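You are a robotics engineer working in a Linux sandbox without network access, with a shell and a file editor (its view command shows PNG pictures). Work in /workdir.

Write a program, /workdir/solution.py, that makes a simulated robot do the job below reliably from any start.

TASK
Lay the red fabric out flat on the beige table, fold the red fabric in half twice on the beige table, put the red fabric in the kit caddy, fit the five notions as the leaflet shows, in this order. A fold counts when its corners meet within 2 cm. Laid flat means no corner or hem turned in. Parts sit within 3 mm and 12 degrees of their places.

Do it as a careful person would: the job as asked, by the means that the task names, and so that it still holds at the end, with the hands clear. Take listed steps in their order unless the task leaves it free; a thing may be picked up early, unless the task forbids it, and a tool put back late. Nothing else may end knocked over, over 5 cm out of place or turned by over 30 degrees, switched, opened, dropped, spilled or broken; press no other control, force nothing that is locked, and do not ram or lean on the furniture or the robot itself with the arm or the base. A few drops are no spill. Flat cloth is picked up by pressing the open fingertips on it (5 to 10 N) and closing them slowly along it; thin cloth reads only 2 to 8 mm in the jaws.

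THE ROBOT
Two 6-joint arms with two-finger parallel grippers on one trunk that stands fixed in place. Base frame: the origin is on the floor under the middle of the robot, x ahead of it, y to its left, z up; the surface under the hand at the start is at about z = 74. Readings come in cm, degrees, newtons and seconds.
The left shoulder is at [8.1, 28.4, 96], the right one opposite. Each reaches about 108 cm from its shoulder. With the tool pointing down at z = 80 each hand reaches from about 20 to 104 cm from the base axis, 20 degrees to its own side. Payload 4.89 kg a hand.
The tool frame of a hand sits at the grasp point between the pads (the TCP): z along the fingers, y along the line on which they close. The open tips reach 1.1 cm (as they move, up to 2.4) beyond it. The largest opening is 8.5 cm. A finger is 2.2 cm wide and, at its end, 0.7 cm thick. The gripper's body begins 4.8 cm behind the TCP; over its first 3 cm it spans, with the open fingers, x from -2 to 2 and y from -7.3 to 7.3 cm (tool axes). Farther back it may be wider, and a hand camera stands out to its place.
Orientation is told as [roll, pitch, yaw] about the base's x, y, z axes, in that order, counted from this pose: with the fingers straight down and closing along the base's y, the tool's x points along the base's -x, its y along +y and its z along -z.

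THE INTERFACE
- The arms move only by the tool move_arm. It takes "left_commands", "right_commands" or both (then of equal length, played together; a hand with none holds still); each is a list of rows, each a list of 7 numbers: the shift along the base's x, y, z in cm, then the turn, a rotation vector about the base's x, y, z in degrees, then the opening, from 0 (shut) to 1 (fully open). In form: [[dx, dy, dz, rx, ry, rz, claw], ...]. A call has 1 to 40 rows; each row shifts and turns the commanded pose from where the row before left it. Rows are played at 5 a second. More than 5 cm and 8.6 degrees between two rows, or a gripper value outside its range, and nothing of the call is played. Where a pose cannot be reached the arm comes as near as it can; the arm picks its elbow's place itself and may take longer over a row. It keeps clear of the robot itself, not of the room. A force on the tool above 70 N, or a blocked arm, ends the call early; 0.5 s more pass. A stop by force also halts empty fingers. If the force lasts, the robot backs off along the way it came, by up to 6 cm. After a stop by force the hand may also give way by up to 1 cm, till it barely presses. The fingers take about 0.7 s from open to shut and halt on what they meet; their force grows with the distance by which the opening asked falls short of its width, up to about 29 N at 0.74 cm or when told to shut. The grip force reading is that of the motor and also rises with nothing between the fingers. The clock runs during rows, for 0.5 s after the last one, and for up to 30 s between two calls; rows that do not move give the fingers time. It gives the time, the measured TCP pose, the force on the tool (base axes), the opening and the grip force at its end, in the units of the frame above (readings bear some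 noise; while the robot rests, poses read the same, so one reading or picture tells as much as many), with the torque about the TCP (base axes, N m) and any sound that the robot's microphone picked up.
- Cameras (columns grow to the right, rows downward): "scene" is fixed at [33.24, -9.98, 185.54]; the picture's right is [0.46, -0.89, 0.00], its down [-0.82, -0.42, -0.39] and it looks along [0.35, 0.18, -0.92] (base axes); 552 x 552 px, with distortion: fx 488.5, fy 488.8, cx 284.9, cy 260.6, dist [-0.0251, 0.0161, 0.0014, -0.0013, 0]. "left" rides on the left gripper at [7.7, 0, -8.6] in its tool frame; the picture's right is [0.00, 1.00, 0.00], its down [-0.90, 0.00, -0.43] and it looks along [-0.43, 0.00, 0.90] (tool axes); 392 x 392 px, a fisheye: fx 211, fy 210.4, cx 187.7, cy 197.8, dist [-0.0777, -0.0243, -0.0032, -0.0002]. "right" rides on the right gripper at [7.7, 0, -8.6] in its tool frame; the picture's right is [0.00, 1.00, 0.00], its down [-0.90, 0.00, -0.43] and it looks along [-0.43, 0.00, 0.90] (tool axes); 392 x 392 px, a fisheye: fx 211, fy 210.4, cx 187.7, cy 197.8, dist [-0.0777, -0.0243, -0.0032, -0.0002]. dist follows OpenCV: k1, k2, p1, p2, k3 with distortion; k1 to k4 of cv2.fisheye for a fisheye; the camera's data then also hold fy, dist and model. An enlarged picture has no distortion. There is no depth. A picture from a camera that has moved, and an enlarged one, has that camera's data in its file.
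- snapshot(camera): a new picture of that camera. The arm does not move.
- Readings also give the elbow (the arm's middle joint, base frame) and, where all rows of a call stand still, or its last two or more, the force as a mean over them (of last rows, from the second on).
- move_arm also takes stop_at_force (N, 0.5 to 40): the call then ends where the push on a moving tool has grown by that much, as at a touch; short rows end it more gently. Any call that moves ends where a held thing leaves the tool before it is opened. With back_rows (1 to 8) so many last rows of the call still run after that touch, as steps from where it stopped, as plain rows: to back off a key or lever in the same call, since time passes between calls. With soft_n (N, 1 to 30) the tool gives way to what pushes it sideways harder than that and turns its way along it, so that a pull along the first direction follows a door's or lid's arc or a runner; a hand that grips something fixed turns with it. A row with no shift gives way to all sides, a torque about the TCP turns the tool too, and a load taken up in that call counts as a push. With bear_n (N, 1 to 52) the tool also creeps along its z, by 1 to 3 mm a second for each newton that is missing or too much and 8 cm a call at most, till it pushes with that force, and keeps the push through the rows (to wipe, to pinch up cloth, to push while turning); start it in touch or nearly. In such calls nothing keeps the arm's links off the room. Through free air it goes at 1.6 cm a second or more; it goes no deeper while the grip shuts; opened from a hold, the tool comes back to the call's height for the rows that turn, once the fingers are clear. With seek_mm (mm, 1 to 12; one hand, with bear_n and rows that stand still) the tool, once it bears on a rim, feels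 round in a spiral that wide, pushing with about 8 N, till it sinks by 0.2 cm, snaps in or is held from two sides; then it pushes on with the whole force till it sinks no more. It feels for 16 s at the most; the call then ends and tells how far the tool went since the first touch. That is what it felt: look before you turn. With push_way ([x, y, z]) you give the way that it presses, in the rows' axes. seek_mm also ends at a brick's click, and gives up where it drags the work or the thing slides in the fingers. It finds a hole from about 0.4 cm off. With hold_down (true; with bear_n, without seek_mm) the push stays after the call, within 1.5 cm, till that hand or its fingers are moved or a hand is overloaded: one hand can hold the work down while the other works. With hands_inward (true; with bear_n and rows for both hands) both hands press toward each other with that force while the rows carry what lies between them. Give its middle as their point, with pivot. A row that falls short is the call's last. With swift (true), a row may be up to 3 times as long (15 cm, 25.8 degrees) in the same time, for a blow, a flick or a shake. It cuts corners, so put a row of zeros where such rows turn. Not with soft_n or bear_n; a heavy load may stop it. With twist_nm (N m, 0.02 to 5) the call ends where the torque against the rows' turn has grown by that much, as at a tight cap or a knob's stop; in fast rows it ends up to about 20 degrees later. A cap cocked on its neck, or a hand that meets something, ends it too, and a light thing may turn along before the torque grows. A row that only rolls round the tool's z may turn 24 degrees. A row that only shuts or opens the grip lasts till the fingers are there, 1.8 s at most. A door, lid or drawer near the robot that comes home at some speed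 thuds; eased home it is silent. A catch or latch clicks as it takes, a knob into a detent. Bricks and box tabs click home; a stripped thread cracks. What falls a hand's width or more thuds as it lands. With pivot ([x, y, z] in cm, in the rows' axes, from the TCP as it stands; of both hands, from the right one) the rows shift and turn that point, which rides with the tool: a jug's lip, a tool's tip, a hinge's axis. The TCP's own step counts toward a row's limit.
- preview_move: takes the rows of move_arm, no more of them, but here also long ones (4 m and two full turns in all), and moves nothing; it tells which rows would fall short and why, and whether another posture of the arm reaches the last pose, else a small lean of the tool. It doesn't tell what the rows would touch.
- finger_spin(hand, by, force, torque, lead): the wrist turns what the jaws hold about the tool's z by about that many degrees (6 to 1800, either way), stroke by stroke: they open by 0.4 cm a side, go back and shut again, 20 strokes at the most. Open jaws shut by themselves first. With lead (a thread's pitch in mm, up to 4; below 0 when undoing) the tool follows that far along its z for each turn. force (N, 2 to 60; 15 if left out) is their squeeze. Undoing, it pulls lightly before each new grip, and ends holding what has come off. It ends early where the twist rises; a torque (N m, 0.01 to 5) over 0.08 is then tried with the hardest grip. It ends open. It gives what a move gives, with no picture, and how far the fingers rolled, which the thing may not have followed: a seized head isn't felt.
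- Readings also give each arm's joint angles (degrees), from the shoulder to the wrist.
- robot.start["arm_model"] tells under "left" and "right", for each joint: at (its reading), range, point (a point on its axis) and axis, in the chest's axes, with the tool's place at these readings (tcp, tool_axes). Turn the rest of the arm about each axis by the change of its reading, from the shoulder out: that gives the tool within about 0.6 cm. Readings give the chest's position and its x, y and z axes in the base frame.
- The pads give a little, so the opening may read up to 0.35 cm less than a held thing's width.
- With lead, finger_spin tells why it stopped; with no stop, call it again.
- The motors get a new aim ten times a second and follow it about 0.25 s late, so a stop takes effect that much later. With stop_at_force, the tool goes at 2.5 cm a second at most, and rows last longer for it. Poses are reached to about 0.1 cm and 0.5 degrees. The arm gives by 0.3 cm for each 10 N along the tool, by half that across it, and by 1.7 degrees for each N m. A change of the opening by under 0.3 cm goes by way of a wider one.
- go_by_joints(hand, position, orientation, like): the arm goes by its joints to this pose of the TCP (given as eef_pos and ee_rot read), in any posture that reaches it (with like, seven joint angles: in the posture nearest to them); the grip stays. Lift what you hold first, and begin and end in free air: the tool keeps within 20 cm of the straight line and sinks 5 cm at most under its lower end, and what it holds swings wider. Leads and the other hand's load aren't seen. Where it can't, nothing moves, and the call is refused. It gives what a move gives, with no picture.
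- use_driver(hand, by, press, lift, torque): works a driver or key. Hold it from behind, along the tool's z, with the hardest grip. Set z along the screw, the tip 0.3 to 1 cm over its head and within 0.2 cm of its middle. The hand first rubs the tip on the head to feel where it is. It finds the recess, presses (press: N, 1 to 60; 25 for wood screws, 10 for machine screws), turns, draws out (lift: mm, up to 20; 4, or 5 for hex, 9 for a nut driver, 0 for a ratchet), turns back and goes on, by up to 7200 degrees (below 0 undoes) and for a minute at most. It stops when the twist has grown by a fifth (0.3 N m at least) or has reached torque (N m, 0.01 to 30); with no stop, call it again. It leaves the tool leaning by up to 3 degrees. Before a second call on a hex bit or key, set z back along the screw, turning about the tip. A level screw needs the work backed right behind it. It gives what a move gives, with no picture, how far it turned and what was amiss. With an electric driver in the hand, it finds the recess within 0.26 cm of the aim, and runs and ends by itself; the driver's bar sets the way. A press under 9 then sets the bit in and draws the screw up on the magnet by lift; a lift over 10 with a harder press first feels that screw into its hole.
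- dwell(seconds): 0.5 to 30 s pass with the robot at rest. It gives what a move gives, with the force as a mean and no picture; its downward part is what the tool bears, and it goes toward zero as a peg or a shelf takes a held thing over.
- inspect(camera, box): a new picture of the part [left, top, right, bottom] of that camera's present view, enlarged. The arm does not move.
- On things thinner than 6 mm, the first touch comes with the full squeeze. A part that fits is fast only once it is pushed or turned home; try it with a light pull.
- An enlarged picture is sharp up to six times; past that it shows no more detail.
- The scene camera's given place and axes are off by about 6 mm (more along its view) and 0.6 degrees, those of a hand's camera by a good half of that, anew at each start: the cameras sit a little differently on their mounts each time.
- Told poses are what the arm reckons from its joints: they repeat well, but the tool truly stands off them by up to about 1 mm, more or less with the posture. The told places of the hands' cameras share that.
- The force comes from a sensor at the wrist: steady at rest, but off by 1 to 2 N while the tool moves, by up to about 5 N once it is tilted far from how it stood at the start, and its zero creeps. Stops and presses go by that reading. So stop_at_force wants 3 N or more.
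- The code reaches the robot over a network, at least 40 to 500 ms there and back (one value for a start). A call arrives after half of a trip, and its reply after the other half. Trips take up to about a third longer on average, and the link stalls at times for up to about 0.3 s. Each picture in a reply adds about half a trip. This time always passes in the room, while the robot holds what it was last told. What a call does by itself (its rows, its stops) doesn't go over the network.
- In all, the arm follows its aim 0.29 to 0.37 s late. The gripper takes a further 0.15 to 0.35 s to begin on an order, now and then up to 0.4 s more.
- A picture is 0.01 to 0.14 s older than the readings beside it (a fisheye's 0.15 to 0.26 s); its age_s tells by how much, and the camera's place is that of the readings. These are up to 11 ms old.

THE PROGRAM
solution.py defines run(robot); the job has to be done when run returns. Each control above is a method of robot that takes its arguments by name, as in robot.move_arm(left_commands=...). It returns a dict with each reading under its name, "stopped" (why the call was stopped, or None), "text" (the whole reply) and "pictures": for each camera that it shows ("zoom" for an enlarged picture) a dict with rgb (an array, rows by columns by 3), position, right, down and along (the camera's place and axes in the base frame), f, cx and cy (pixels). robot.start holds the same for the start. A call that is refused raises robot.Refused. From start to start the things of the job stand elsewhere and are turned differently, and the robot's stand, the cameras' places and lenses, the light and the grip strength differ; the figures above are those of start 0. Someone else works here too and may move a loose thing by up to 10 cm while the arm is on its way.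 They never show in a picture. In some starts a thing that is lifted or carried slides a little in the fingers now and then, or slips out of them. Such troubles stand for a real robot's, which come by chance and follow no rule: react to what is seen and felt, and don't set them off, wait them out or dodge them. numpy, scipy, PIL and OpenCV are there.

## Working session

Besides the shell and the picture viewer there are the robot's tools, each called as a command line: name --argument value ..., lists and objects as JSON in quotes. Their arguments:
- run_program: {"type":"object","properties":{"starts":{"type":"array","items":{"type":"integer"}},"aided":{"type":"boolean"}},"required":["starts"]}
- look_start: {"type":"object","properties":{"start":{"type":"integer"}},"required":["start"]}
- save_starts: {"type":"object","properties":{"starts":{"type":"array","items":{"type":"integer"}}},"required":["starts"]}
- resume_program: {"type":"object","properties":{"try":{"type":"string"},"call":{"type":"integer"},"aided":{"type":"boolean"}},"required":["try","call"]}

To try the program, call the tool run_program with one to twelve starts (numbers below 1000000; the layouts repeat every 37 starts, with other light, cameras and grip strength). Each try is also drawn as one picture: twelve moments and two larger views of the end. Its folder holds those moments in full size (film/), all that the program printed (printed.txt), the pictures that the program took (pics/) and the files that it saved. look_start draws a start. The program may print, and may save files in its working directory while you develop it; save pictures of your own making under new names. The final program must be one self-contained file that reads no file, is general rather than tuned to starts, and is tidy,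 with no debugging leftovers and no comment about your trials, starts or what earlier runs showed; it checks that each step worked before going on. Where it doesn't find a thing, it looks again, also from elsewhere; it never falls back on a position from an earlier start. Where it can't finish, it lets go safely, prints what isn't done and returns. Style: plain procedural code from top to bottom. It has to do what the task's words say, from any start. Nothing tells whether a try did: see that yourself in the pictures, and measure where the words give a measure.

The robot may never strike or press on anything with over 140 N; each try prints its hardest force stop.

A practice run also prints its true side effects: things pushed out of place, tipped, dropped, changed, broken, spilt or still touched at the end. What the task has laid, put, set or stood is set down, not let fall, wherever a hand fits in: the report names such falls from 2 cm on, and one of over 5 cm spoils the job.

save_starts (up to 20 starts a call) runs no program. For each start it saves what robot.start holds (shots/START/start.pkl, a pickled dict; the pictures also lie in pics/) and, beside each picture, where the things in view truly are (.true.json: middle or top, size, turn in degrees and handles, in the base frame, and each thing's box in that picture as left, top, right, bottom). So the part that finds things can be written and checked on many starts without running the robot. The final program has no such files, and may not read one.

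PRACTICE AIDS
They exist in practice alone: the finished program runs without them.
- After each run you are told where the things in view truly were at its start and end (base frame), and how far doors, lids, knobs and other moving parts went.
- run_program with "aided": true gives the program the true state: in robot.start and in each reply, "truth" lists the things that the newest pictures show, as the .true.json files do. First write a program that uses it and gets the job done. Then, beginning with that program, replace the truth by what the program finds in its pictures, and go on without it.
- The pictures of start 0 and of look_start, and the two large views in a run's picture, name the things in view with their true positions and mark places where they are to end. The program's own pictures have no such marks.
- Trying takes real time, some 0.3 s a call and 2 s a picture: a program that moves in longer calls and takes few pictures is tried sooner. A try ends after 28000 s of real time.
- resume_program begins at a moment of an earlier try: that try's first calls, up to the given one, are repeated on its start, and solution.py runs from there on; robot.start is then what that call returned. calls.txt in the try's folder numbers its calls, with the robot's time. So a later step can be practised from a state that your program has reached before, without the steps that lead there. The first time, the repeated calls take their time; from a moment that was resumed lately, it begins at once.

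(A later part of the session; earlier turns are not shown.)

View /workdir/v/a.png

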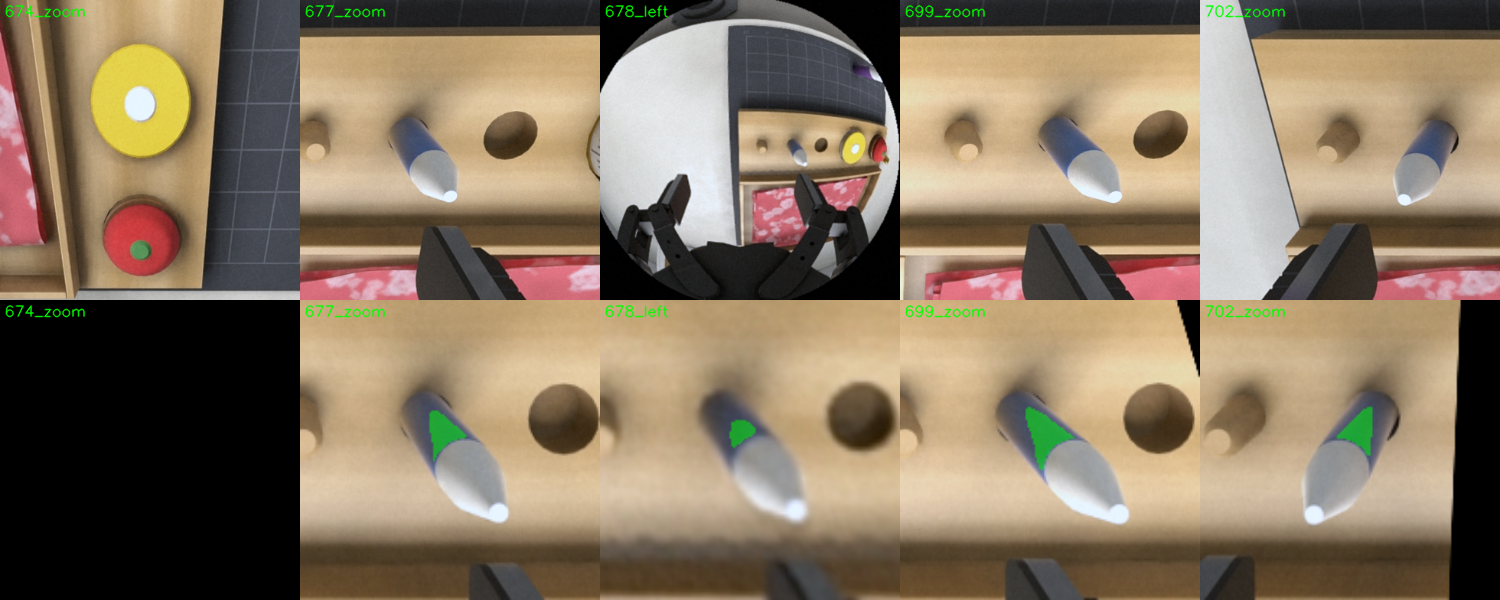

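```bash
cd /workdir && wc -l src/*.py && cat src/a_base.py src/b_scene.py
```

```text
  261 src/a_base.py
  164 src/b_scene.py
  324 src/c_notions.py
  445 src/d_spread.py
  209 src/e_fold.py
   42 src/f_run.py
 1445 total
"""Lay the red fabric flat, fold it twice, put it in the kit caddy and fit the five notions.

Lengths are in cm, angles in degrees, places in the robot's base frame.
"""
import re

import cv2
import numpy as np
from scipy import ndimage
from scipy.optimize import least_squares
from scipy.spatial.transform import Rotation

HANDS = ("left", "right")
SIDE = {"left": 1, "right": -1}
TABLE = 74.0
WIDE = 8.5
UP = np.array([0.0, 0.0, 1.0])

# What the program knows so far: the robot, its last readings and the places it has found.
KNOWN = {}


# ---------------------------------------------------------------- geometry

def rpy(roll=0, pitch=0, yaw=0):
    return Rotation.from_euler("xyz", [roll, pitch, yaw], degrees=True)


def heading(angle):
    """Level unit vector (x, y) at that angle from the base's x."""
    return np.array([np.cos(np.radians(angle)), np.sin(np.radians(angle))])


def angle_of(vector):
    return float(np.degrees(np.arctan2(vector[1], vector[0])))


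def wrap(angle, period=360, middle=0):
    return (angle - middle + period / 2) % period - period / 2 + middle


def length(vector):
    return float(np.linalg.norm(vector))


def above(xy, height):
    """The point that high over the table top."""
    return np.array([xy[0], xy[1], TABLE + height])


def lean(toward, tilt, yaw):
    """Tool orientation: turned by yaw, then tilted so that the fingers point toward an angle."""
    return Rotation.from_rotvec([*(tilt * heading(toward - 90)), 0], degrees=True) * rpy(yaw=yaw)


def placed(pose, points):
    """Points given in a thing's own frame, for the thing at pose (x, y, turn)."""
    return rpy(yaw=pose[2]).apply(points) + [pose[0], pose[1], 0]


def tip_reach(gap):
    """How far the fingertips stand beyond the TCP at that opening."""
    return 2.4 - 5.7 * (1 - np.sqrt(1 - (gap / 11.4 - 0.1) ** 2))


# ---------------------------------------------------------------- moving

def position(hand):
    return np.array(KNOWN["readings"][hand + "_eef_pos"], float)


def orientation(hand):
    return rpy(*KNOWN["readings"][hand + "_ee_rot"])


def opening(hand):
    return KNOWN["readings"][hand + "_opening"]


def tilt_and_yaw(hand, turned):
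    """An orientation as a level rotation vector and a yaw that lies within the wrist's range."""
    _, _, z, w = turned.as_quat()
    yaw = wrap(np.degrees(2 * np.arctan2(z, w)), middle=-15 * SIDE[hand])
    return np.array([*(turned * rpy(yaw=-yaw)).as_rotvec(degrees=True)[:2], yaw])


def rows_through(ways, step, turn):
    """Rows from where the hands are through their waypoints, and the pose that each row ends at."""
    now = {hand: (position(hand), orientation(hand), KNOWN["gap"][hand]) for hand in ways}
    rows, poses = {hand: [] for hand in ways}, {hand: [] for hand in ways}
    for index in range(max(map(len, ways.values()))):
        legs, count = {}, 1
        for hand, way in ways.items():
            given = way[index] if index < len(way) else ()
            given = (given if isinstance(given, tuple) else (given,)) + (None,) * 3
            goal = [old if new is None else new for old, new in zip(now[hand], given)]
            first, last = (np.array([*pose[0], *tilt_and_yaw(hand, pose[1])]) for pose in (now[hand], goal))
            legs[hand] = first, last, goal[2]
            change = last - first
            needed = max(length(change[:3]) / step, (length(change[3:5]) + abs(change[5])) / turn)
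            count = max(count, int(np.ceil(needed - 1e-6)))
        for hand, (first, last, gap) in legs.items():
            for between in np.linspace(first, last, count + 1)[1:]:
                turned = Rotation.from_rotvec([*between[3:5], 0], degrees=True) * rpy(yaw=between[5])
                twist = (turned * now[hand][1].inv()).as_rotvec(degrees=True)
                rows[hand].append([*(between[:3] - now[hand][0]), *twist, gap / WIDE])
                now[hand] = (between[:3], turned, gap)
                poses[hand].append(now[hand])
    return rows, poses


def as_commands(rows):
    return {hand + "_commands": np.array(rows[hand][:40], float).tolist() for hand in rows}


def reachable(ways):
    rows, _ = rows_through(ways, step=20, turn=40)
    return "would fall short" not in KNOWN["robot"].preview_move(**as_commands(rows))["text"]


def move(ways, step=4.5, turn=8, rest=0, **options):
    """Move hands together through waypoints: a place, or a tuple (place, orientation, gap).

    What a waypoint leaves out stays as it is. Tells whether a touch that was asked for ended the move.
    """
    longest = max(map(len, ways.values()))
    ways = {hand: list(way) + [()] * (longest - len(way) + rest) for hand, way in ways.items()}
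    while any(ways.values()):
        rows, poses = rows_through(ways, step, turn)
        reply = KNOWN["readings"] = KNOWN["robot"].move_arm(**as_commands(rows), **options)
        cut = re.search(r"stopped in row (\d+)", reply["text"])
        done = int(cut.group(1)) if cut else 40
        for hand in ways:
            KNOWN["gap"][hand] = poses[hand][:done][-1][2]
        if "out of reach" in reply["text"]:
            raise RuntimeError("a pose is out of reach")
        if reply["stopped"] and "left the tool" not in reply["text"]:
            if "stop_at_force" in options:
                return True
            raise RuntimeError("an arm met something")
        ways = {hand: poses[hand][done:] for hand in poses}
    return False


def move_exactly(hand, place, turned, gap=None, step=4.5):
    move({hand: [(place, turned, gap)]}, step, rest=1)
    for _ in range(3):
        askew = np.degrees((turned * orientation(hand).inv()).magnitude())
        if length(position(hand) - place) < 0.07 and askew < 0.4:
            return
        move({hand: [(place, turned)]}, rest=1)


def outward(hand, place):
    """The angle at which a place lies from that arm's root."""
    return angle_of([place[0] - 6, place[1] - 42 * SIDE[hand]])


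def hover(hand, place, turned):
    """Take the open hand to a pose for looking; where that is too far, look from nearer by."""
    toward = outward(hand, place)
    for back in (0, 2, 4, 7, 10, 14):
        ways = {hand: [(place - [*(back * heading(toward)), 0], lean(toward, 2 * back, 0) * turned, WIDE)]}
        if reachable(ways):
            break
    move(ways, rest=2)


# ---------------------------------------------------------------- cameras

def project(picture, points):
    """Pixels (column, row) at which a picture shows these points."""
    x, y, z = np.moveaxis((np.asarray(points, float) - picture["position"]) @ picture["axes"], -1, 0)
    if picture.get("model") == "fisheye":
        radius = np.hypot(x, y) + 1e-9
        off_axis = np.minimum(np.arctan2(radius, z), 1.4)
        scale = off_axis * np.polyval([*picture["dist"][::-1], 1], off_axis ** 2) / radius
    else:
        scale = 1 / np.maximum(z, 1e-3)
    return np.stack([picture["f"] * x * scale + picture["cx"],
                     picture.get("fy", picture["f"]) * y * scale + picture["cy"]], -1)


def mounted(picture, mount):
    """The picture with its camera's told place corrected by a shift and turn in the camera's axes."""
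    told = picture.get("told", picture["position"])
    axes = np.column_stack([picture["right"], picture["down"], picture["along"]])
    turn = Rotation.from_rotvec(mount[3:], degrees=True).as_matrix()
    return dict(picture, told=told, position=told + axes @ mount[:3], axes=axes @ turn)


def note_cameras(start):
    """Remember how each hand's camera sits on its tool, and its colour cast."""
    for hand in HANDS:
        KNOWN["mount"][hand] = np.zeros(6)
        picture = mounted(start["pictures"][hand], np.zeros(6))
        to_tool = orientation(hand).inv().as_matrix()
        KNOWN["lens"][hand] = dict(picture, axes=to_tool @ picture["axes"],
                                   position=to_tool @ (picture["position"] - position(hand)))
        pixels = picture["rgb"].reshape(-1, 3).astype(float)
        top, bottom = pixels.max(1), pixels.min(1)
        grey = pixels[(top > 60) & (top < 240) & (bottom > 0.7 * top)]
        KNOWN["cast"][hand] = np.median(grey / grey.mean(1, keepdims=True), 0)


def develop(hand, picture):
    balanced = (picture["rgb"] / KNOWN["cast"][hand]).astype(np.float32)
    return dict(mounted(picture, KNOWN["mount"][hand]), colour=balanced)


def snapshot(hand):
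    return develop(hand, KNOWN["robot"].snapshot(camera=hand)["pictures"][hand])


def close_up(hand, middle, half):
    """An enlarged picture of the box that reaches by half (x, y, z) to each side of middle."""
    box = middle + np.array(half) * [[x, y, z] for x in (-1, 0, 1) for y in (-1, 0, 1) for z in (-1, 1)]
    lens = KNOWN["lens"][hand]
    pixels = project(lens, orientation(hand).inv().apply(box - position(hand)))
    size = len(lens["rgb"])
    reach = int(np.clip(np.ptp(pixels, axis=0).max() / 2, size / 12, 0.38 * size))
    column, row = np.clip((pixels.min(0) + pixels.max(0)) / 2, reach, size - reach).astype(int).tolist()
    reply = KNOWN["robot"].inspect(camera=hand, box=[column - reach, row - reach, column + reach, row + reach])
    return develop(hand, reply["pictures"]["zoom"])


def in_view(picture, points):
    """Which of the points a picture shows, leaving out the part that the hand's own fingers can hide."""
    pixels = project(picture, points)
    x, y, z = np.moveaxis((points - picture["position"]) @ picture["axes"], -1, 0)
    framed = np.all((pixels > 1) & (pixels < len(picture["rgb"]) - 2), -1)
    return framed & (y < 0.2 * z) & (np.hypot(x, y) < 1.9 * z)


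def sample(picture, values, points):
    """The values of an image that belongs to the picture, at a 2-d array of points in the room."""
    pixels = project(picture, points).astype(np.float32)
    return cv2.remap(values.astype(np.float32), pixels[..., 0], pixels[..., 1], cv2.INTER_LINEAR)


def crossing(sightings):
    """The point nearest to the lines of sight given as pairs of a picture and a point that it shows."""
    matrix, total = 0, 0
    for picture, point in sightings:
        way = point - picture["position"]
        across = np.eye(3) - np.outer(way, way) / (way @ way)
        matrix, total = matrix + across, total + across @ point
    return np.linalg.solve(matrix, total)


def grid(low, high, height, cell):
    """Points of a level rectangle: rows run along x, columns along y."""
    x, y = np.meshgrid(np.arange(low[0], high[0], cell), np.arange(low[1], high[1], cell), indexing="ij")
    return np.stack([x, y, np.full_like(x, TABLE + height)], -1)


def begin(robot):
    KNOWN.update(robot=robot, readings=robot.start, mount={}, lens={}, cast={}, places={}, lying={}, fitted=[], heap=[])
    KNOWN["gap"] = {hand: min(opening(hand), WIDE) for hand in HANDS}
    note_cameras(robot.start)


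# ---------------------------------------------------------------- the table and the caddy

# The caddy's own frame: origin midway along its row of seats, x toward the tray, y along the row.
MAT_TOP = 0.3
SEAT_FLOOR = 1.2
STRIP_TOP = 2.2
TRAY_RIM = 3.7
TRAY_FLOOR = 1.1
TRAY_MIDDLE = 14.6
HALF_WIDTH = 13.7

# In the leaflet's order. seat: place along the row; grip: height of the fingertips on it; tint: hue, hue range
# and least saturation of the part that gives it away; area: how large that part shows; mark: how high it shows
# over the foot; seated: how high it may show over the table once fitted; barrel: its length on a pen.
NOTIONS = {
    "tape measure": dict(seat=2.7, radius=2.5, height=2.2, grip=1.15,
                         tint=(60, 17, 0.35), area=(14, 30), mark=2.0, seated=3.45),
    "pincushion": dict(seat=9.8, radius=2.4, height=4.1, grip=1.2,
                       tint=(125, 40, 0.18), area=(0.3, 2), mark=4.0, seated=5.45),
    "chalk liner": dict(seat=-7.1, radius=0.75, height=6.0, grip=2.6,
                        tint=(217, 20, 0.3), area=(0.8, 9), mark=2.0, seated=5.0, barrel=4.0),
    "glue pen": dict(seat=-3.0, radius=1.0, height=7.2, grip=3.4,
                     tint=(278, 34, 0.2), area=(1.5, 14), mark=2.3, seated=5.6, barrel=5.0),
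    "thimble": dict(seat=-11.0, radius=1.0, height=2.3, grip=0.45,
                    tint=(47, 8.5, 0.52), area=(1.5, 7), mark=1.0, seated=3.7),
}
WOOD = (35, 10, 0.2)
TOMATO = (359, 12, 0.6)
BRASS_ON_WOOD = (37, 6, 0.76)


def outline(first, last, height):
    """Edge points along a straight outline: place, normal to its right, and 1 to mark an outline."""
    points = np.linspace(above(first, height), above(last, height), int(2 * length(np.subtract(last, first))))
    normal = [*heading(angle_of(np.subtract(last, first)) - 90), 0]
    return np.hstack([points, np.tile([*normal, 1], (len(points), 1))])


def caddy_edges(hidden):
    edges = [outline((-4, 13), (-4, -13), STRIP_TOP),
             outline((-3.5, -HALF_WIDTH), (3, -HALF_WIDTH), STRIP_TOP),
             outline((3, HALF_WIDTH), (-3.5, HALF_WIDTH), STRIP_TOP)]
    for name, notion in NOTIONS.items():
        if name not in ("thimble", *hidden, *KNOWN["fitted"]):
            spokes = np.array([[*heading(angle), 0] for angle in range(0, 360, 12)])
            rim = above((0, notion["seat"]), STRIP_TOP) + (notion["radius"] + 0.04) * spokes
            edges.append(np.hstack([rim, -spokes, np.zeros((len(rim), 1))]))
    return np.vstack(edges)


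def table_edges():
    return np.vstack([outline((0, 40), (0, 1), 0), outline((1, 0), (35, 0), 0)])


def match_edges(picture, edges, pose, span):
    """Where, within span of each edge point, the picture darkens most steeply."""
    points, normals = placed(pose, edges[:, :3]), rpy(yaw=pose[2]).apply(edges[:, 3:6])
    steps = np.arange(-span - 0.3, span + 0.3, 0.02)
    profiles = sample(picture, picture["colour"].mean(-1), points[:, None] + steps[:, None] * normals[:, None])
    fall = -ndimage.gaussian_filter1d(profiles, 3 + 3 * span, order=1) * (abs(steps) < span) / 0.02
    offset = steps[fall.argmax(1)]
    side_shows = (edges[:, 6] > 0) & (np.sum((picture["position"] - points) * normals, 1) > 0)
    good = in_view(picture, points) & ~side_shows & (fall.max(1) > 15) & (abs(offset) < span - 0.03)
    found = points + offset[:, None] * normals
    pixels = project(picture, found)
    across = (project(picture, found + 0.1 * np.cross(UP, normals)) - pixels) @ [[0, 1], [-1, 0]]
    across /= np.linalg.norm(across, axis=1, keepdims=True) + 1e-9
    return edges[good, :3], pixels[good], across[good]


def fit_edges(pictures, edges, pose, mount, spans, calibrate=False):
    """Refine a thing's pose, and on request the camera's mount, till its edges lie on those seen.

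    Gives the pose, the mount and the share of edge points in view that fit.
    """
    def misses(guess, matches):
        seen = [np.sum((project(mounted(picture, guess[3:]), placed(guess, points)) - pixels) * across, 1)
                for picture, (points, pixels, across) in zip(pictures, matches) if len(points)]
        return np.concatenate([*seen, guess[:3] - pose, (guess[3:] - mount) * (1 if calibrate else 1000)])

    guess = np.array([*pose, *mount], float)
    for span in spans:
        matches = [match_edges(mounted(picture, guess[3:]), edges, guess, span) for picture in pictures]
        guess = least_squares(misses, guess, args=(matches,), loss="cauchy", f_scale=2 * span).x
    shown = sum(in_view(picture, placed(guess, edges[:, :3])).sum() for picture in pictures)
    return guess[:3], guess[3:], np.sum(abs(misses(guess, matches)[:-9]) < 1) / max(shown, 50)


def tinted(colour, tint):
    """Which pixels have that tint."""
    hue, saturation, value = cv2.split(cv2.cvtColor(cv2.GaussianBlur(colour, (0, 0), 1), cv2.COLOR_RGB2HSV))
    return (abs(wrap(hue - tint[0])) < tint[1]) & (saturation > tint[2]) & (saturation * value > 10)


def largest_patch(mask):
    labels, count = ndimage.label(mask)
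    return labels == 1 + np.argmax(np.bincount(labels.ravel())[1:]) if count else mask


def spot_caddy(picture):
    """The caddy's rough pose from the largest patch of wood, or None."""
    points = grid((30, -30), (125, 95), STRIP_TOP + 0.5, 0.25)
    wood = ndimage.binary_fill_holes(tinted(sample(picture, picture["colour"], points), WOOD))
    patch = points[largest_patch(ndimage.binary_opening(wood, np.ones((17, 17))))]
    if len(patch) < 300 / 0.25 ** 2:
        return None
    turn = wrap(cv2.minAreaRect(patch[:, :2].astype(np.float32))[2], 90)
    low, high = np.percentile(rpy(yaw=-turn).apply(patch), (2, 98), axis=0)
    if abs(high[1] - low[1] - 1.92 * HALF_WIDTH) > 2.5:
        return None
    return np.array([*rpy(yaw=turn).apply([low[0] + 3.5, (low[1] + high[1]) / 2, 0])[:2], turn])


def find_caddy(calibrate=False, hidden=()):
    """Find the caddy with the left camera; on request, look from more sides to learn the camera's mount."""
    views = [(0, -4, 12, 90), (0, 11, 12, 90)]
    if calibrate:
        views += [(2, 10, 22, 90), (7, 0, 22, 0), (2, -8, 22, -90), (0, -11, 12, -90), (0, 4, 12, -90)]
    for lookout in ((66, 32), (78, 30), (58, 45), (62, 15)):
        hover("left", above(lookout, 30), rpy())
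        pose = spot_caddy(snapshot("left"))
        if pose is None:
            continue
        pictures = []
        for x, y, height, yaw in views:
            hover("left", placed(pose, above((x, y), height)), rpy(yaw=pose[2] + yaw))
            middle, half = ((0, 6.5 * np.sign(y)), 7.5) if height < 15 else ((0, 0), 12)
            pictures.append(close_up("left", placed(pose, above(middle, STRIP_TOP)), (4, half, 0)))
        pose, mount, share = fit_edges(pictures, caddy_edges(hidden), pose, KNOWN["mount"]["left"],
                                       (1.4, 1.0, 0.6, 0.3, 0.2), calibrate)
        if share > 0.55:
            KNOWN["caddy"], KNOWN["mount"]["left"] = pose, mount
            return
    raise RuntimeError("the caddy wasn't found")


def spot_table_corner(picture):
    """Rough place of the table's front right corner: where the picture first turns bright for good."""
    points = grid(picture["position"][:2] - (40, 45), picture["position"][:2] + (25, 15), 0, 0.25)
    light = np.log(sample(picture, picture["colour"][..., 0], points) + 10)
    corner = []
    for axis in (0, 1):
        rise = ndimage.gaussian_filter1d(light, 1.5, axis, order=1) * in_view(picture, points)
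        corner.append(points[0, 0, axis] + 0.25 * np.argmax(np.clip(rise, -0.05, 0.05).sum(1 - axis)))
    return np.array([*corner, 0])


def find_table():
    """Find the table's front and right edges, and learn the right camera's mount from them."""
    views = [((18, 12), 24, 0), ((12, 18), 22, 80), ((8, 14), 12, 80), ((8, 2), 22, -90), ((2, 4), 12, -150)]
    for lookout in ((0, -62), (6, -52), (-8, -70)):
        hover("right", above(KNOWN["caddy"][:2] + lookout, 30), rpy())
        pose = spot_table_corner(snapshot("right"))
        pictures = []
        for offset, height, yaw in views:
            hover("right", above(pose[:2] + offset, height), rpy(yaw=yaw))
            pictures.append(snapshot("right"))
        pose, mount, share = fit_edges(pictures, table_edges(), pose, np.zeros(6), (2, 1.2, 0.6, 0.3), True)
        if share > 0.7:
            KNOWN["table"], KNOWN["mount"]["right"] = pose[:2], mount
            return
    raise RuntimeError("the table's corner wasn't found")
```

```bash
cd /workdir && cat src/c_notions.py
```

```text
# ---------------------------------------------------------------- finding the notions

def tint_map(picture, name, points, tint):
    """Which points show the tint. The thimble mirrors the wood it stands on and is much like the tape measure."""
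    colour = sample(picture, picture["colour"], points)
    if name != "thimble":
        return tinted(colour, tint)
    hidden = np.zeros(picture["rgb"].shape[:2], np.uint8)
    if "tape measure" in KNOWN["places"]:
        middle = KNOWN["places"]["tape measure"]
        shape = [above(middle + 2.9 * heading(angle), z) for angle in range(0, 360, 30) for z in (0, 3.4)]
        cv2.fillConvexPoly(hidden, cv2.convexHull(project(picture, shape).clip(-9999, 9999).astype(np.int32)), 1)
    return (tinted(colour, tint) | tinted(colour, BRASS_ON_WOOD)) & (sample(picture, hidden, points) < 0.5)


def survey_notions(shift=0):
    """Rough places of the loose notions: where most views agree on each one's tint."""
    caddy = KNOWN["caddy"][:2]
    pictures = []
    for offset in ((-2, -25), (10, -18), (-2, -6), (-2, 8), (12, 20), (-2, 28)):
        hover("left", above(caddy + offset + (shift, 0), 18), rpy())
        pictures.append(snapshot("left"))
    for name, notion in NOTIONS.items():
        if name in KNOWN["fitted"]:
            continue
        votes, tint = 0, TOMATO if name == "pincushion" else notion["tint"]
        for height in (notion["mark"], notion["mark"] / 2 + 0.5):
            points = grid((KNOWN["table"][0], caddy[1] - 60), caddy + (26, 50), height, 0.2)
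            votes += sum(tint_map(picture, name, points, tint) & in_view(picture, points) for picture in pictures)
        votes = ndimage.gaussian_filter(votes.astype(float), 2 * notion["radius"] + 1)
        if votes.max() > 0.8:
            KNOWN["places"][name] = points.reshape(-1, 3)[votes.argmax(), :2]


def mark_height(name, place):
    """About how high a notion's tinted part is if it stands at that place."""
    x, y, _ = rpy(yaw=-KNOWN["caddy"][2]).apply([*(place - KNOWN["caddy"][:2]), 0])
    return NOTIONS[name]["mark"] + STRIP_TOP * (x > -4 and abs(y) < HALF_WIDTH)


def tinted_outline(picture, name, near):
    """Outline, on the plane of its mark, of the patch that has the notion's tint and size; or None."""
    points = grid(near - 14, near + 14, mark_height(name, near), 0.05)
    shown = tint_map(picture, name, points, NOTIONS[name]["tint"]) & (points[..., 0] > KNOWN["table"][0] - 2)
    shown = cv2.morphologyEx(shown.astype(np.uint8), cv2.MORPH_OPEN, np.ones((3, 3)))
    shown = cv2.morphologyEx(shown, cv2.MORPH_CLOSE, np.ones((9, 9)))
    contours, _ = cv2.findContours(shown, cv2.RETR_EXTERNAL, cv2.CHAIN_APPROX_SIMPLE)
    hulls = [(points[0, 0, :2] + 0.05 * cv2.convexHull(contour)[:, 0, ::-1]).astype(np.float32)
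             for contour in contours]
    least, most = NOTIONS[name]["area"]
    hulls = [hull for hull in hulls if least < cv2.contourArea(hull) < most]
    return min(hulls, key=lambda hull: length(middle_of(hull) - near), default=None)


def middle_of(polygon):
    moments = cv2.moments(polygon)
    return np.array([moments["m10"], moments["m01"]]) / moments["m00"]


def cap_direction(name, middle, views):
    """If a pen-shaped notion lies on its side, the angle from its foot to its white end; else None."""
    notion = NOTIONS[name]
    moments = [cv2.moments(hull) for _, hull in views]
    first, second = (angle_of((each["mu20"] - each["mu02"], 2 * each["mu11"])) / 2 for each in moments)
    if "barrel" not in notion or abs(wrap(first - second, 180)) > 25:
        return None

    def whiteness(angle):
        beyond = [[middle + [*(along * heading(angle) + across * heading(angle + 90)), 0]
                   for along in notion["barrel"] / 2 + np.linspace(0.6, 1.6, 11)]
                  for across in (-notion["radius"] - 0.4, 0, notion["radius"] + 0.4)]
        return sum(np.median(sample(picture, picture["rgb"][..., 2], beyond), 1) @ (-1, 2, -1) for picture, _ in views)

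    axis = (first + wrap(second, 180, first)) / 2
    return max((axis, axis + 180), key=whiteness)


def ground_level(picture, place, radius):
    """How high the ground around a place is: that of the dark mat, of the table or in between."""
    ring = np.array([[above(place + radius * heading(angle), MAT_TOP) for angle in range(0, 360, 10)]])
    colour = sample(picture, picture["colour"], ring)[0]
    ground = colour[colour.min(1) > 0.72 * colour.max(1)]
    return MAT_TOP * (np.mean((ground[:, 2] > 1.06 * ground[:, 0]) & (ground.max(1) < 120)) if len(ground) else 0.5)


def sight_notion(name):
    """Look at a notion from two sides. Gives the middle of its tinted part and the ground's height, or None."""
    near, views, sightings = KNOWN["places"][name], [], []
    for side in (-6, 6):
        hover("left", above(near + (0, side), 11), rpy())
        picture = close_up("left", above(near, 2.5), (4, 4, 3))
        hull = tinted_outline(picture, name, near)
        if hull is None or length(middle_of(hull) - near) > 2:
            hull = tinted_outline(snapshot("left"), name, near)
            if hull is None:
                del KNOWN["places"][name]
            else:
                KNOWN["places"][name] = middle_of(hull)
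            return None
        views.append((picture, hull))
        sightings.append((picture, above(middle_of(hull), mark_height(name, near))))
    middle = crossing(sightings)
    KNOWN["places"][name], KNOWN["lying"][name] = middle[:2], cap_direction(name, middle, views)
    foot = middle[2] - TABLE - NOTIONS[name]["mark" if KNOWN["lying"][name] is None else "radius"]
    if foot > 1:
        return middle, min(foot, STRIP_TOP)
    return middle, ground_level(picture, middle[:2], NOTIONS[name]["radius"] + 0.5)


def find_notion(name):
    for attempt in range(6):
        if name not in KNOWN["places"]:
            survey_notions(shift=2 * attempt)
        sighting = name in KNOWN["places"] and sight_notion(name)
        if sighting:
            return sighting
    raise RuntimeError(f"the {name} wasn't found")


# ---------------------------------------------------------------- handling the notions

def obstacles(name):
    """Rows of x, y, radius and height for all that stands near the notions, but for this one."""
    found = [[*seat_of("thimble"), 0.8, TRAY_RIM]] + [[*place, 3.5, 3.5] for place in KNOWN["heap"]]
    for x in np.arange(-3, 24.1, 1.5):
        for y in np.linspace(1 - HALF_WIDTH, HALF_WIDTH - 1, 18):
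            found.append([*placed(KNOWN["caddy"], [x, y, 0])[:2], 1.1, STRIP_TOP if x < 4 else TRAY_RIM])
    for neighbour in set(KNOWN["places"]) - {name}:
        place, notion, cap = KNOWN["places"][neighbour], NOTIONS[neighbour], KNOWN["lying"].get(neighbour)
        foot = SEAT_FLOOR if neighbour in KNOWN["fitted"] else MAT_TOP
        if cap is None:
            found.append([*place, notion["radius"], foot + notion["height"]])
        else:
            found += [[*place + along * heading(cap), notion["radius"], foot + 2 * notion["radius"]]
                      for along in range(-2, 5)]
    return np.array(found)


def seat_of(name):
    return placed(KNOWN["caddy"], [0, NOTIONS[name]["seat"], 0])[:2]


def hand_room(things, place, turned, gap):
    """Least distance from the things to the fingers, the gripper's body and its camera at that pose."""
    shape = [(x, y, z) for x in (-5, -7.5, -10) for y in (-2.5, 0, 2.5) for z in (6.5, 11)]
    for back in np.arange(0, 14, 0.5):
        wide = np.interp(back, (3.4, 3.5, 10, 10.5), (1.15, 2, 2, 4))
        spread = min(gap / 2 + 0.8 + 0.17 * back + 0.7 * max(back - 3.2, 0), 7.3)
        shape += [(x, y, back - tip_reach(gap)) for x in (-wide, 0, wide) for y in np.linspace(-spread, spread, 9)]
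    points = place + turned.apply(shape)
    beside = np.linalg.norm(points[:, None, :2] - things[:, :2], axis=2) - things[:, 2]
    return np.maximum(beside, points[:, 2:] - TABLE - things[:, 3]).min()


def holds(name):
    return -0.8 < opening("left") - 2 * NOTIONS[name]["radius"] < 0.25


def let_go(gap):
    move({"left": [(None, None, gap)]}, rest=2)
    move({"left": [position("left") + 3 * UP]}, step=0.8)
    move({"left": [above(position("left"), 12)]})


def grip_notion(name, place, turned, gap):
    """Come down over a notion and close on it. Tells whether the jaws hold something of its width."""
    move({"left": [(above(place, 12), turned, gap), place + 2.5 * UP]}, rest=1)
    if move({"left": [place + 0.3 * UP]}, step=0.5, stop_at_force=5):
        move({"left": [above(place, 12)]})
        return False
    move_exactly("left", place, turned)
    move({"left": [(None, None, gap - 0.6), (None, None, gap - 1.2), (None, None, 0)]}, rest=2)
    if holds(name):
        return True
    let_go(gap)
    return False


def plan_grip(name, middle, ground):
    """The grip with most room: that room, the pose, and the TCP's height over the foot once upright."""
    notion, things, cap = NOTIONS[name], obstacles(name), KNOWN["lying"][name]
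    gap, reach = 2 * notion["radius"] + 1.2, tip_reach(2 * notion["radius"])
    if cap is None:
        hang = notion["grip"] + reach
        grips = [((above(middle, ground + hang), rpy(yaw=yaw), gap), hang)
                 for yaw in sorted(range(-45, 135, 15), key=lambda yaw: abs(yaw - 90))]
    else:
        grips = []
        for tilt, flip in ((45, 0), (30, 0), (20, 180)):
            turned, axis = lean(cap, -tilt, cap + flip), ground + 0.85 + 0.5 * np.sin(np.radians(tilt))
            place = above(middle[:2] + 1.3 * heading(cap), axis) + (reach - 0.4) * turned.apply(UP)
            if reachable({"left": [(above(place, 12), turned), place]}):
                grips.append(((place, turned, gap), notion["barrel"] / 2 + 1.3 + (reach - 0.4) * np.sin(np.radians(tilt))))
    if not grips:
        raise RuntimeError(f"the {name} lies out of reach")
    return max(((hand_room(things, *pose), pose, hang) for pose, hang in grips), key=lambda grip: min(grip[0], 0.8))


def carry(name, hang, goal, height, turned):
    """Carry the held notion till its foot is that high over goal, keeping it as low as the way allows."""
    things, start = obstacles(name), position("left")[:2]
    margin = things[:, 2] + NOTIONS[name]["radius"] + 1 + 0.35 * things[:, 3]

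    def route(via):
        stops = np.vstack([np.linspace(first, last, int(length(last - first) / 1.5) + 2)
                           for first, last in ((start, via), (via, goal))])
        close = np.linalg.norm(stops[:, None] - things[:, :2], axis=2) < margin
        return np.column_stack([stops, np.max(close * (things[:, 3] + 0.4), axis=1) + 0.8])

    vias = [(start + goal) / 2 + (x, y) for x in range(-12, 13, 4) for y in range(-12, 13, 6)]
    best = min((route(via) for via in vias if KNOWN["table"][0] + 3 < via[0] < KNOWN["caddy"][0] + 9),
               key=lambda stops: np.sum(1 + np.maximum(stops[:, 2] - 3, 0) ** 2))
    way = [(above(stop, stop[2] + hang), turned) for stop in best]
    move({"left": [way[0][0], *way, above(goal, height + hang)]}, step=2, rest=1)
    return holds(name)


def free_spots(name):
    """Level places for a notion that are out of the fabric's way and clear of all else, the nearest first."""
    things, front, middle = obstacles(name), KNOWN["table"][0], KNOWN["mat"]
    spots = [np.array([front + x, middle + y]) for x in (5, 7, 9) for y in range(-10, 12, 2)]
    spots += [np.array([front + x, middle + y]) for x in range(6, 30, 4) for y in range(20, 42, 4)]
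    wanted = NOTIONS[name]["radius"] + np.where(things[:, 2] == 1.1, 1.8, 3.5)
    roomy = [spot for spot in spots if np.all(np.linalg.norm(things[:, :2] - spot, axis=1) - things[:, 2] > wanted)]
    return sorted(roomy, key=lambda spot: length(spot - position("left")[:2]))


def set_down(name, hang):
    """Lower the held notion till it stands, and let go of it."""
    if holds(name):
        move({"left": [above(position("left"), hang - 1)]}, step=0.15, stop_at_force=3)
    KNOWN["places"][name], KNOWN["lying"][name] = position("left")[:2], None
    let_go(2 * NOTIONS[name]["radius"] + 1.2)


def set_aside(name, hang):
    carry(name, hang + 1.2, free_spots(name)[0], 0.8, rpy(yaw=90))
    set_down(name, hang)


def stand_up(name, hang):
    """Turn the held notion, which lay on its side, upright and stand it on a free spot."""
    things, cap = obstacles(name), KNOWN["lying"][name]
    move({"left": [above(position("left"), 12)]}, step=2)
    for spot, toward in [(spot, toward) for spot in free_spots(name) for toward in (-20, -50, 10, -90)]:
        turned = lean(toward, 90, toward - cap) * orientation("left")
        ways = {"left": [(above(spot, 9 + hang), turned), above(spot, 1.2 + hang)]}
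        if hand_room(things, above(spot, hang), turned, 4) > 1.5 and reachable(ways):
            move(ways, step=2.5, rest=1)
            set_down(name, hang)
            return
    raise RuntimeError(f"there is no room to stand the {name} up")


def take_notion(name, make_room=True):
    """Find a notion and pick it up, upright. Gives the TCP's height over its foot."""
    for attempt in range(8):
        middle, ground = find_notion(name)
        room, pose, hang = plan_grip(name, middle, ground)
        near = sorted((length(place - middle[:2]) - NOTIONS[neighbour]["radius"], neighbour)
                      for neighbour, place in KNOWN["places"].items() if neighbour not in (name, *KNOWN["fitted"]))
        if make_room and attempt < 3 and room < 0.1 and near and near[0][0] < 7:
            set_aside(near[0][1], take_notion(near[0][1], make_room=False))
        elif grip_notion(name, *pose):
            if KNOWN["lying"][name] is None:
                return hang
            stand_up(name, hang)
    raise RuntimeError(f"the {name} couldn't be picked up")


def insert(name, hang):
    """Put the held notion into its seat and push it home. Tells whether it went all the way."""
    entry, floor = (TRAY_RIM, STRIP_TOP) if name == "thimble" else (STRIP_TOP, SEAT_FLOOR)
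    turned = rpy(yaw=KNOWN["caddy"][2] + 90)

    def proud():
        return position("left")[2] - TABLE - hang - floor

    if not carry(name, hang, seat_of(name), entry + 1.2, turned):
        return False
    move_exactly("left", above(seat_of(name), entry + 1.2 + hang), turned)
    move({"left": [above(position("left"), floor - 1 + hang)]}, step=0.15, stop_at_force=8)
    if holds(name) and proud() > 0.4:
        KNOWN["readings"] = KNOWN["robot"].move_arm(left_commands=[[0] * 7] * 5, bear_n=9, seek_mm=4)
    return holds(name) and abs(proud()) < 0.55


def sits_in_seat(name):
    """Look whether a notion sits in its seat, and note it as fitted if so."""
    find_caddy(hidden=[name])
    middle, _ = find_notion(name)
    if length(middle[:2] - seat_of(name)) < 0.5 and middle[2] - TABLE < NOTIONS[name]["seated"]:
        KNOWN["fitted"].append(name)
        KNOWN["lying"][name] = None
    return name in KNOWN["fitted"]


def fit_notion(name):
    """Fit a notion into its seat. After a miss it is first stood on a free spot, where it comes level again."""
    for _ in range(5):
        hang = take_notion(name)
        if insert(name, hang) or not holds(name):
            KNOWN["places"][name] = position("left")[:2]
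            let_go(2 * NOTIONS[name]["radius"] + 0.6)
            if sits_in_seat(name):
                return
            hang = take_notion(name)
        set_aside(name, hang)
        find_caddy()
    raise RuntimeError(f"the {name} wouldn't go into its seat")


def clear_table():
    """Set aside the notions that stand where the fabric is to be spread."""
    survey_notions()
    for name in NOTIONS:
        if name not in KNOWN["places"]:
            find_notion(name)
    for _ in range(10):
        name = min(KNOWN["places"], key=lambda name: KNOWN["places"][name][1] - NOTIONS[name]["radius"])
        if KNOWN["places"][name][1] - NOTIONS[name]["radius"] > KNOWN["mat"] - 16:
            return
        set_aside(name, take_notion(name))
```

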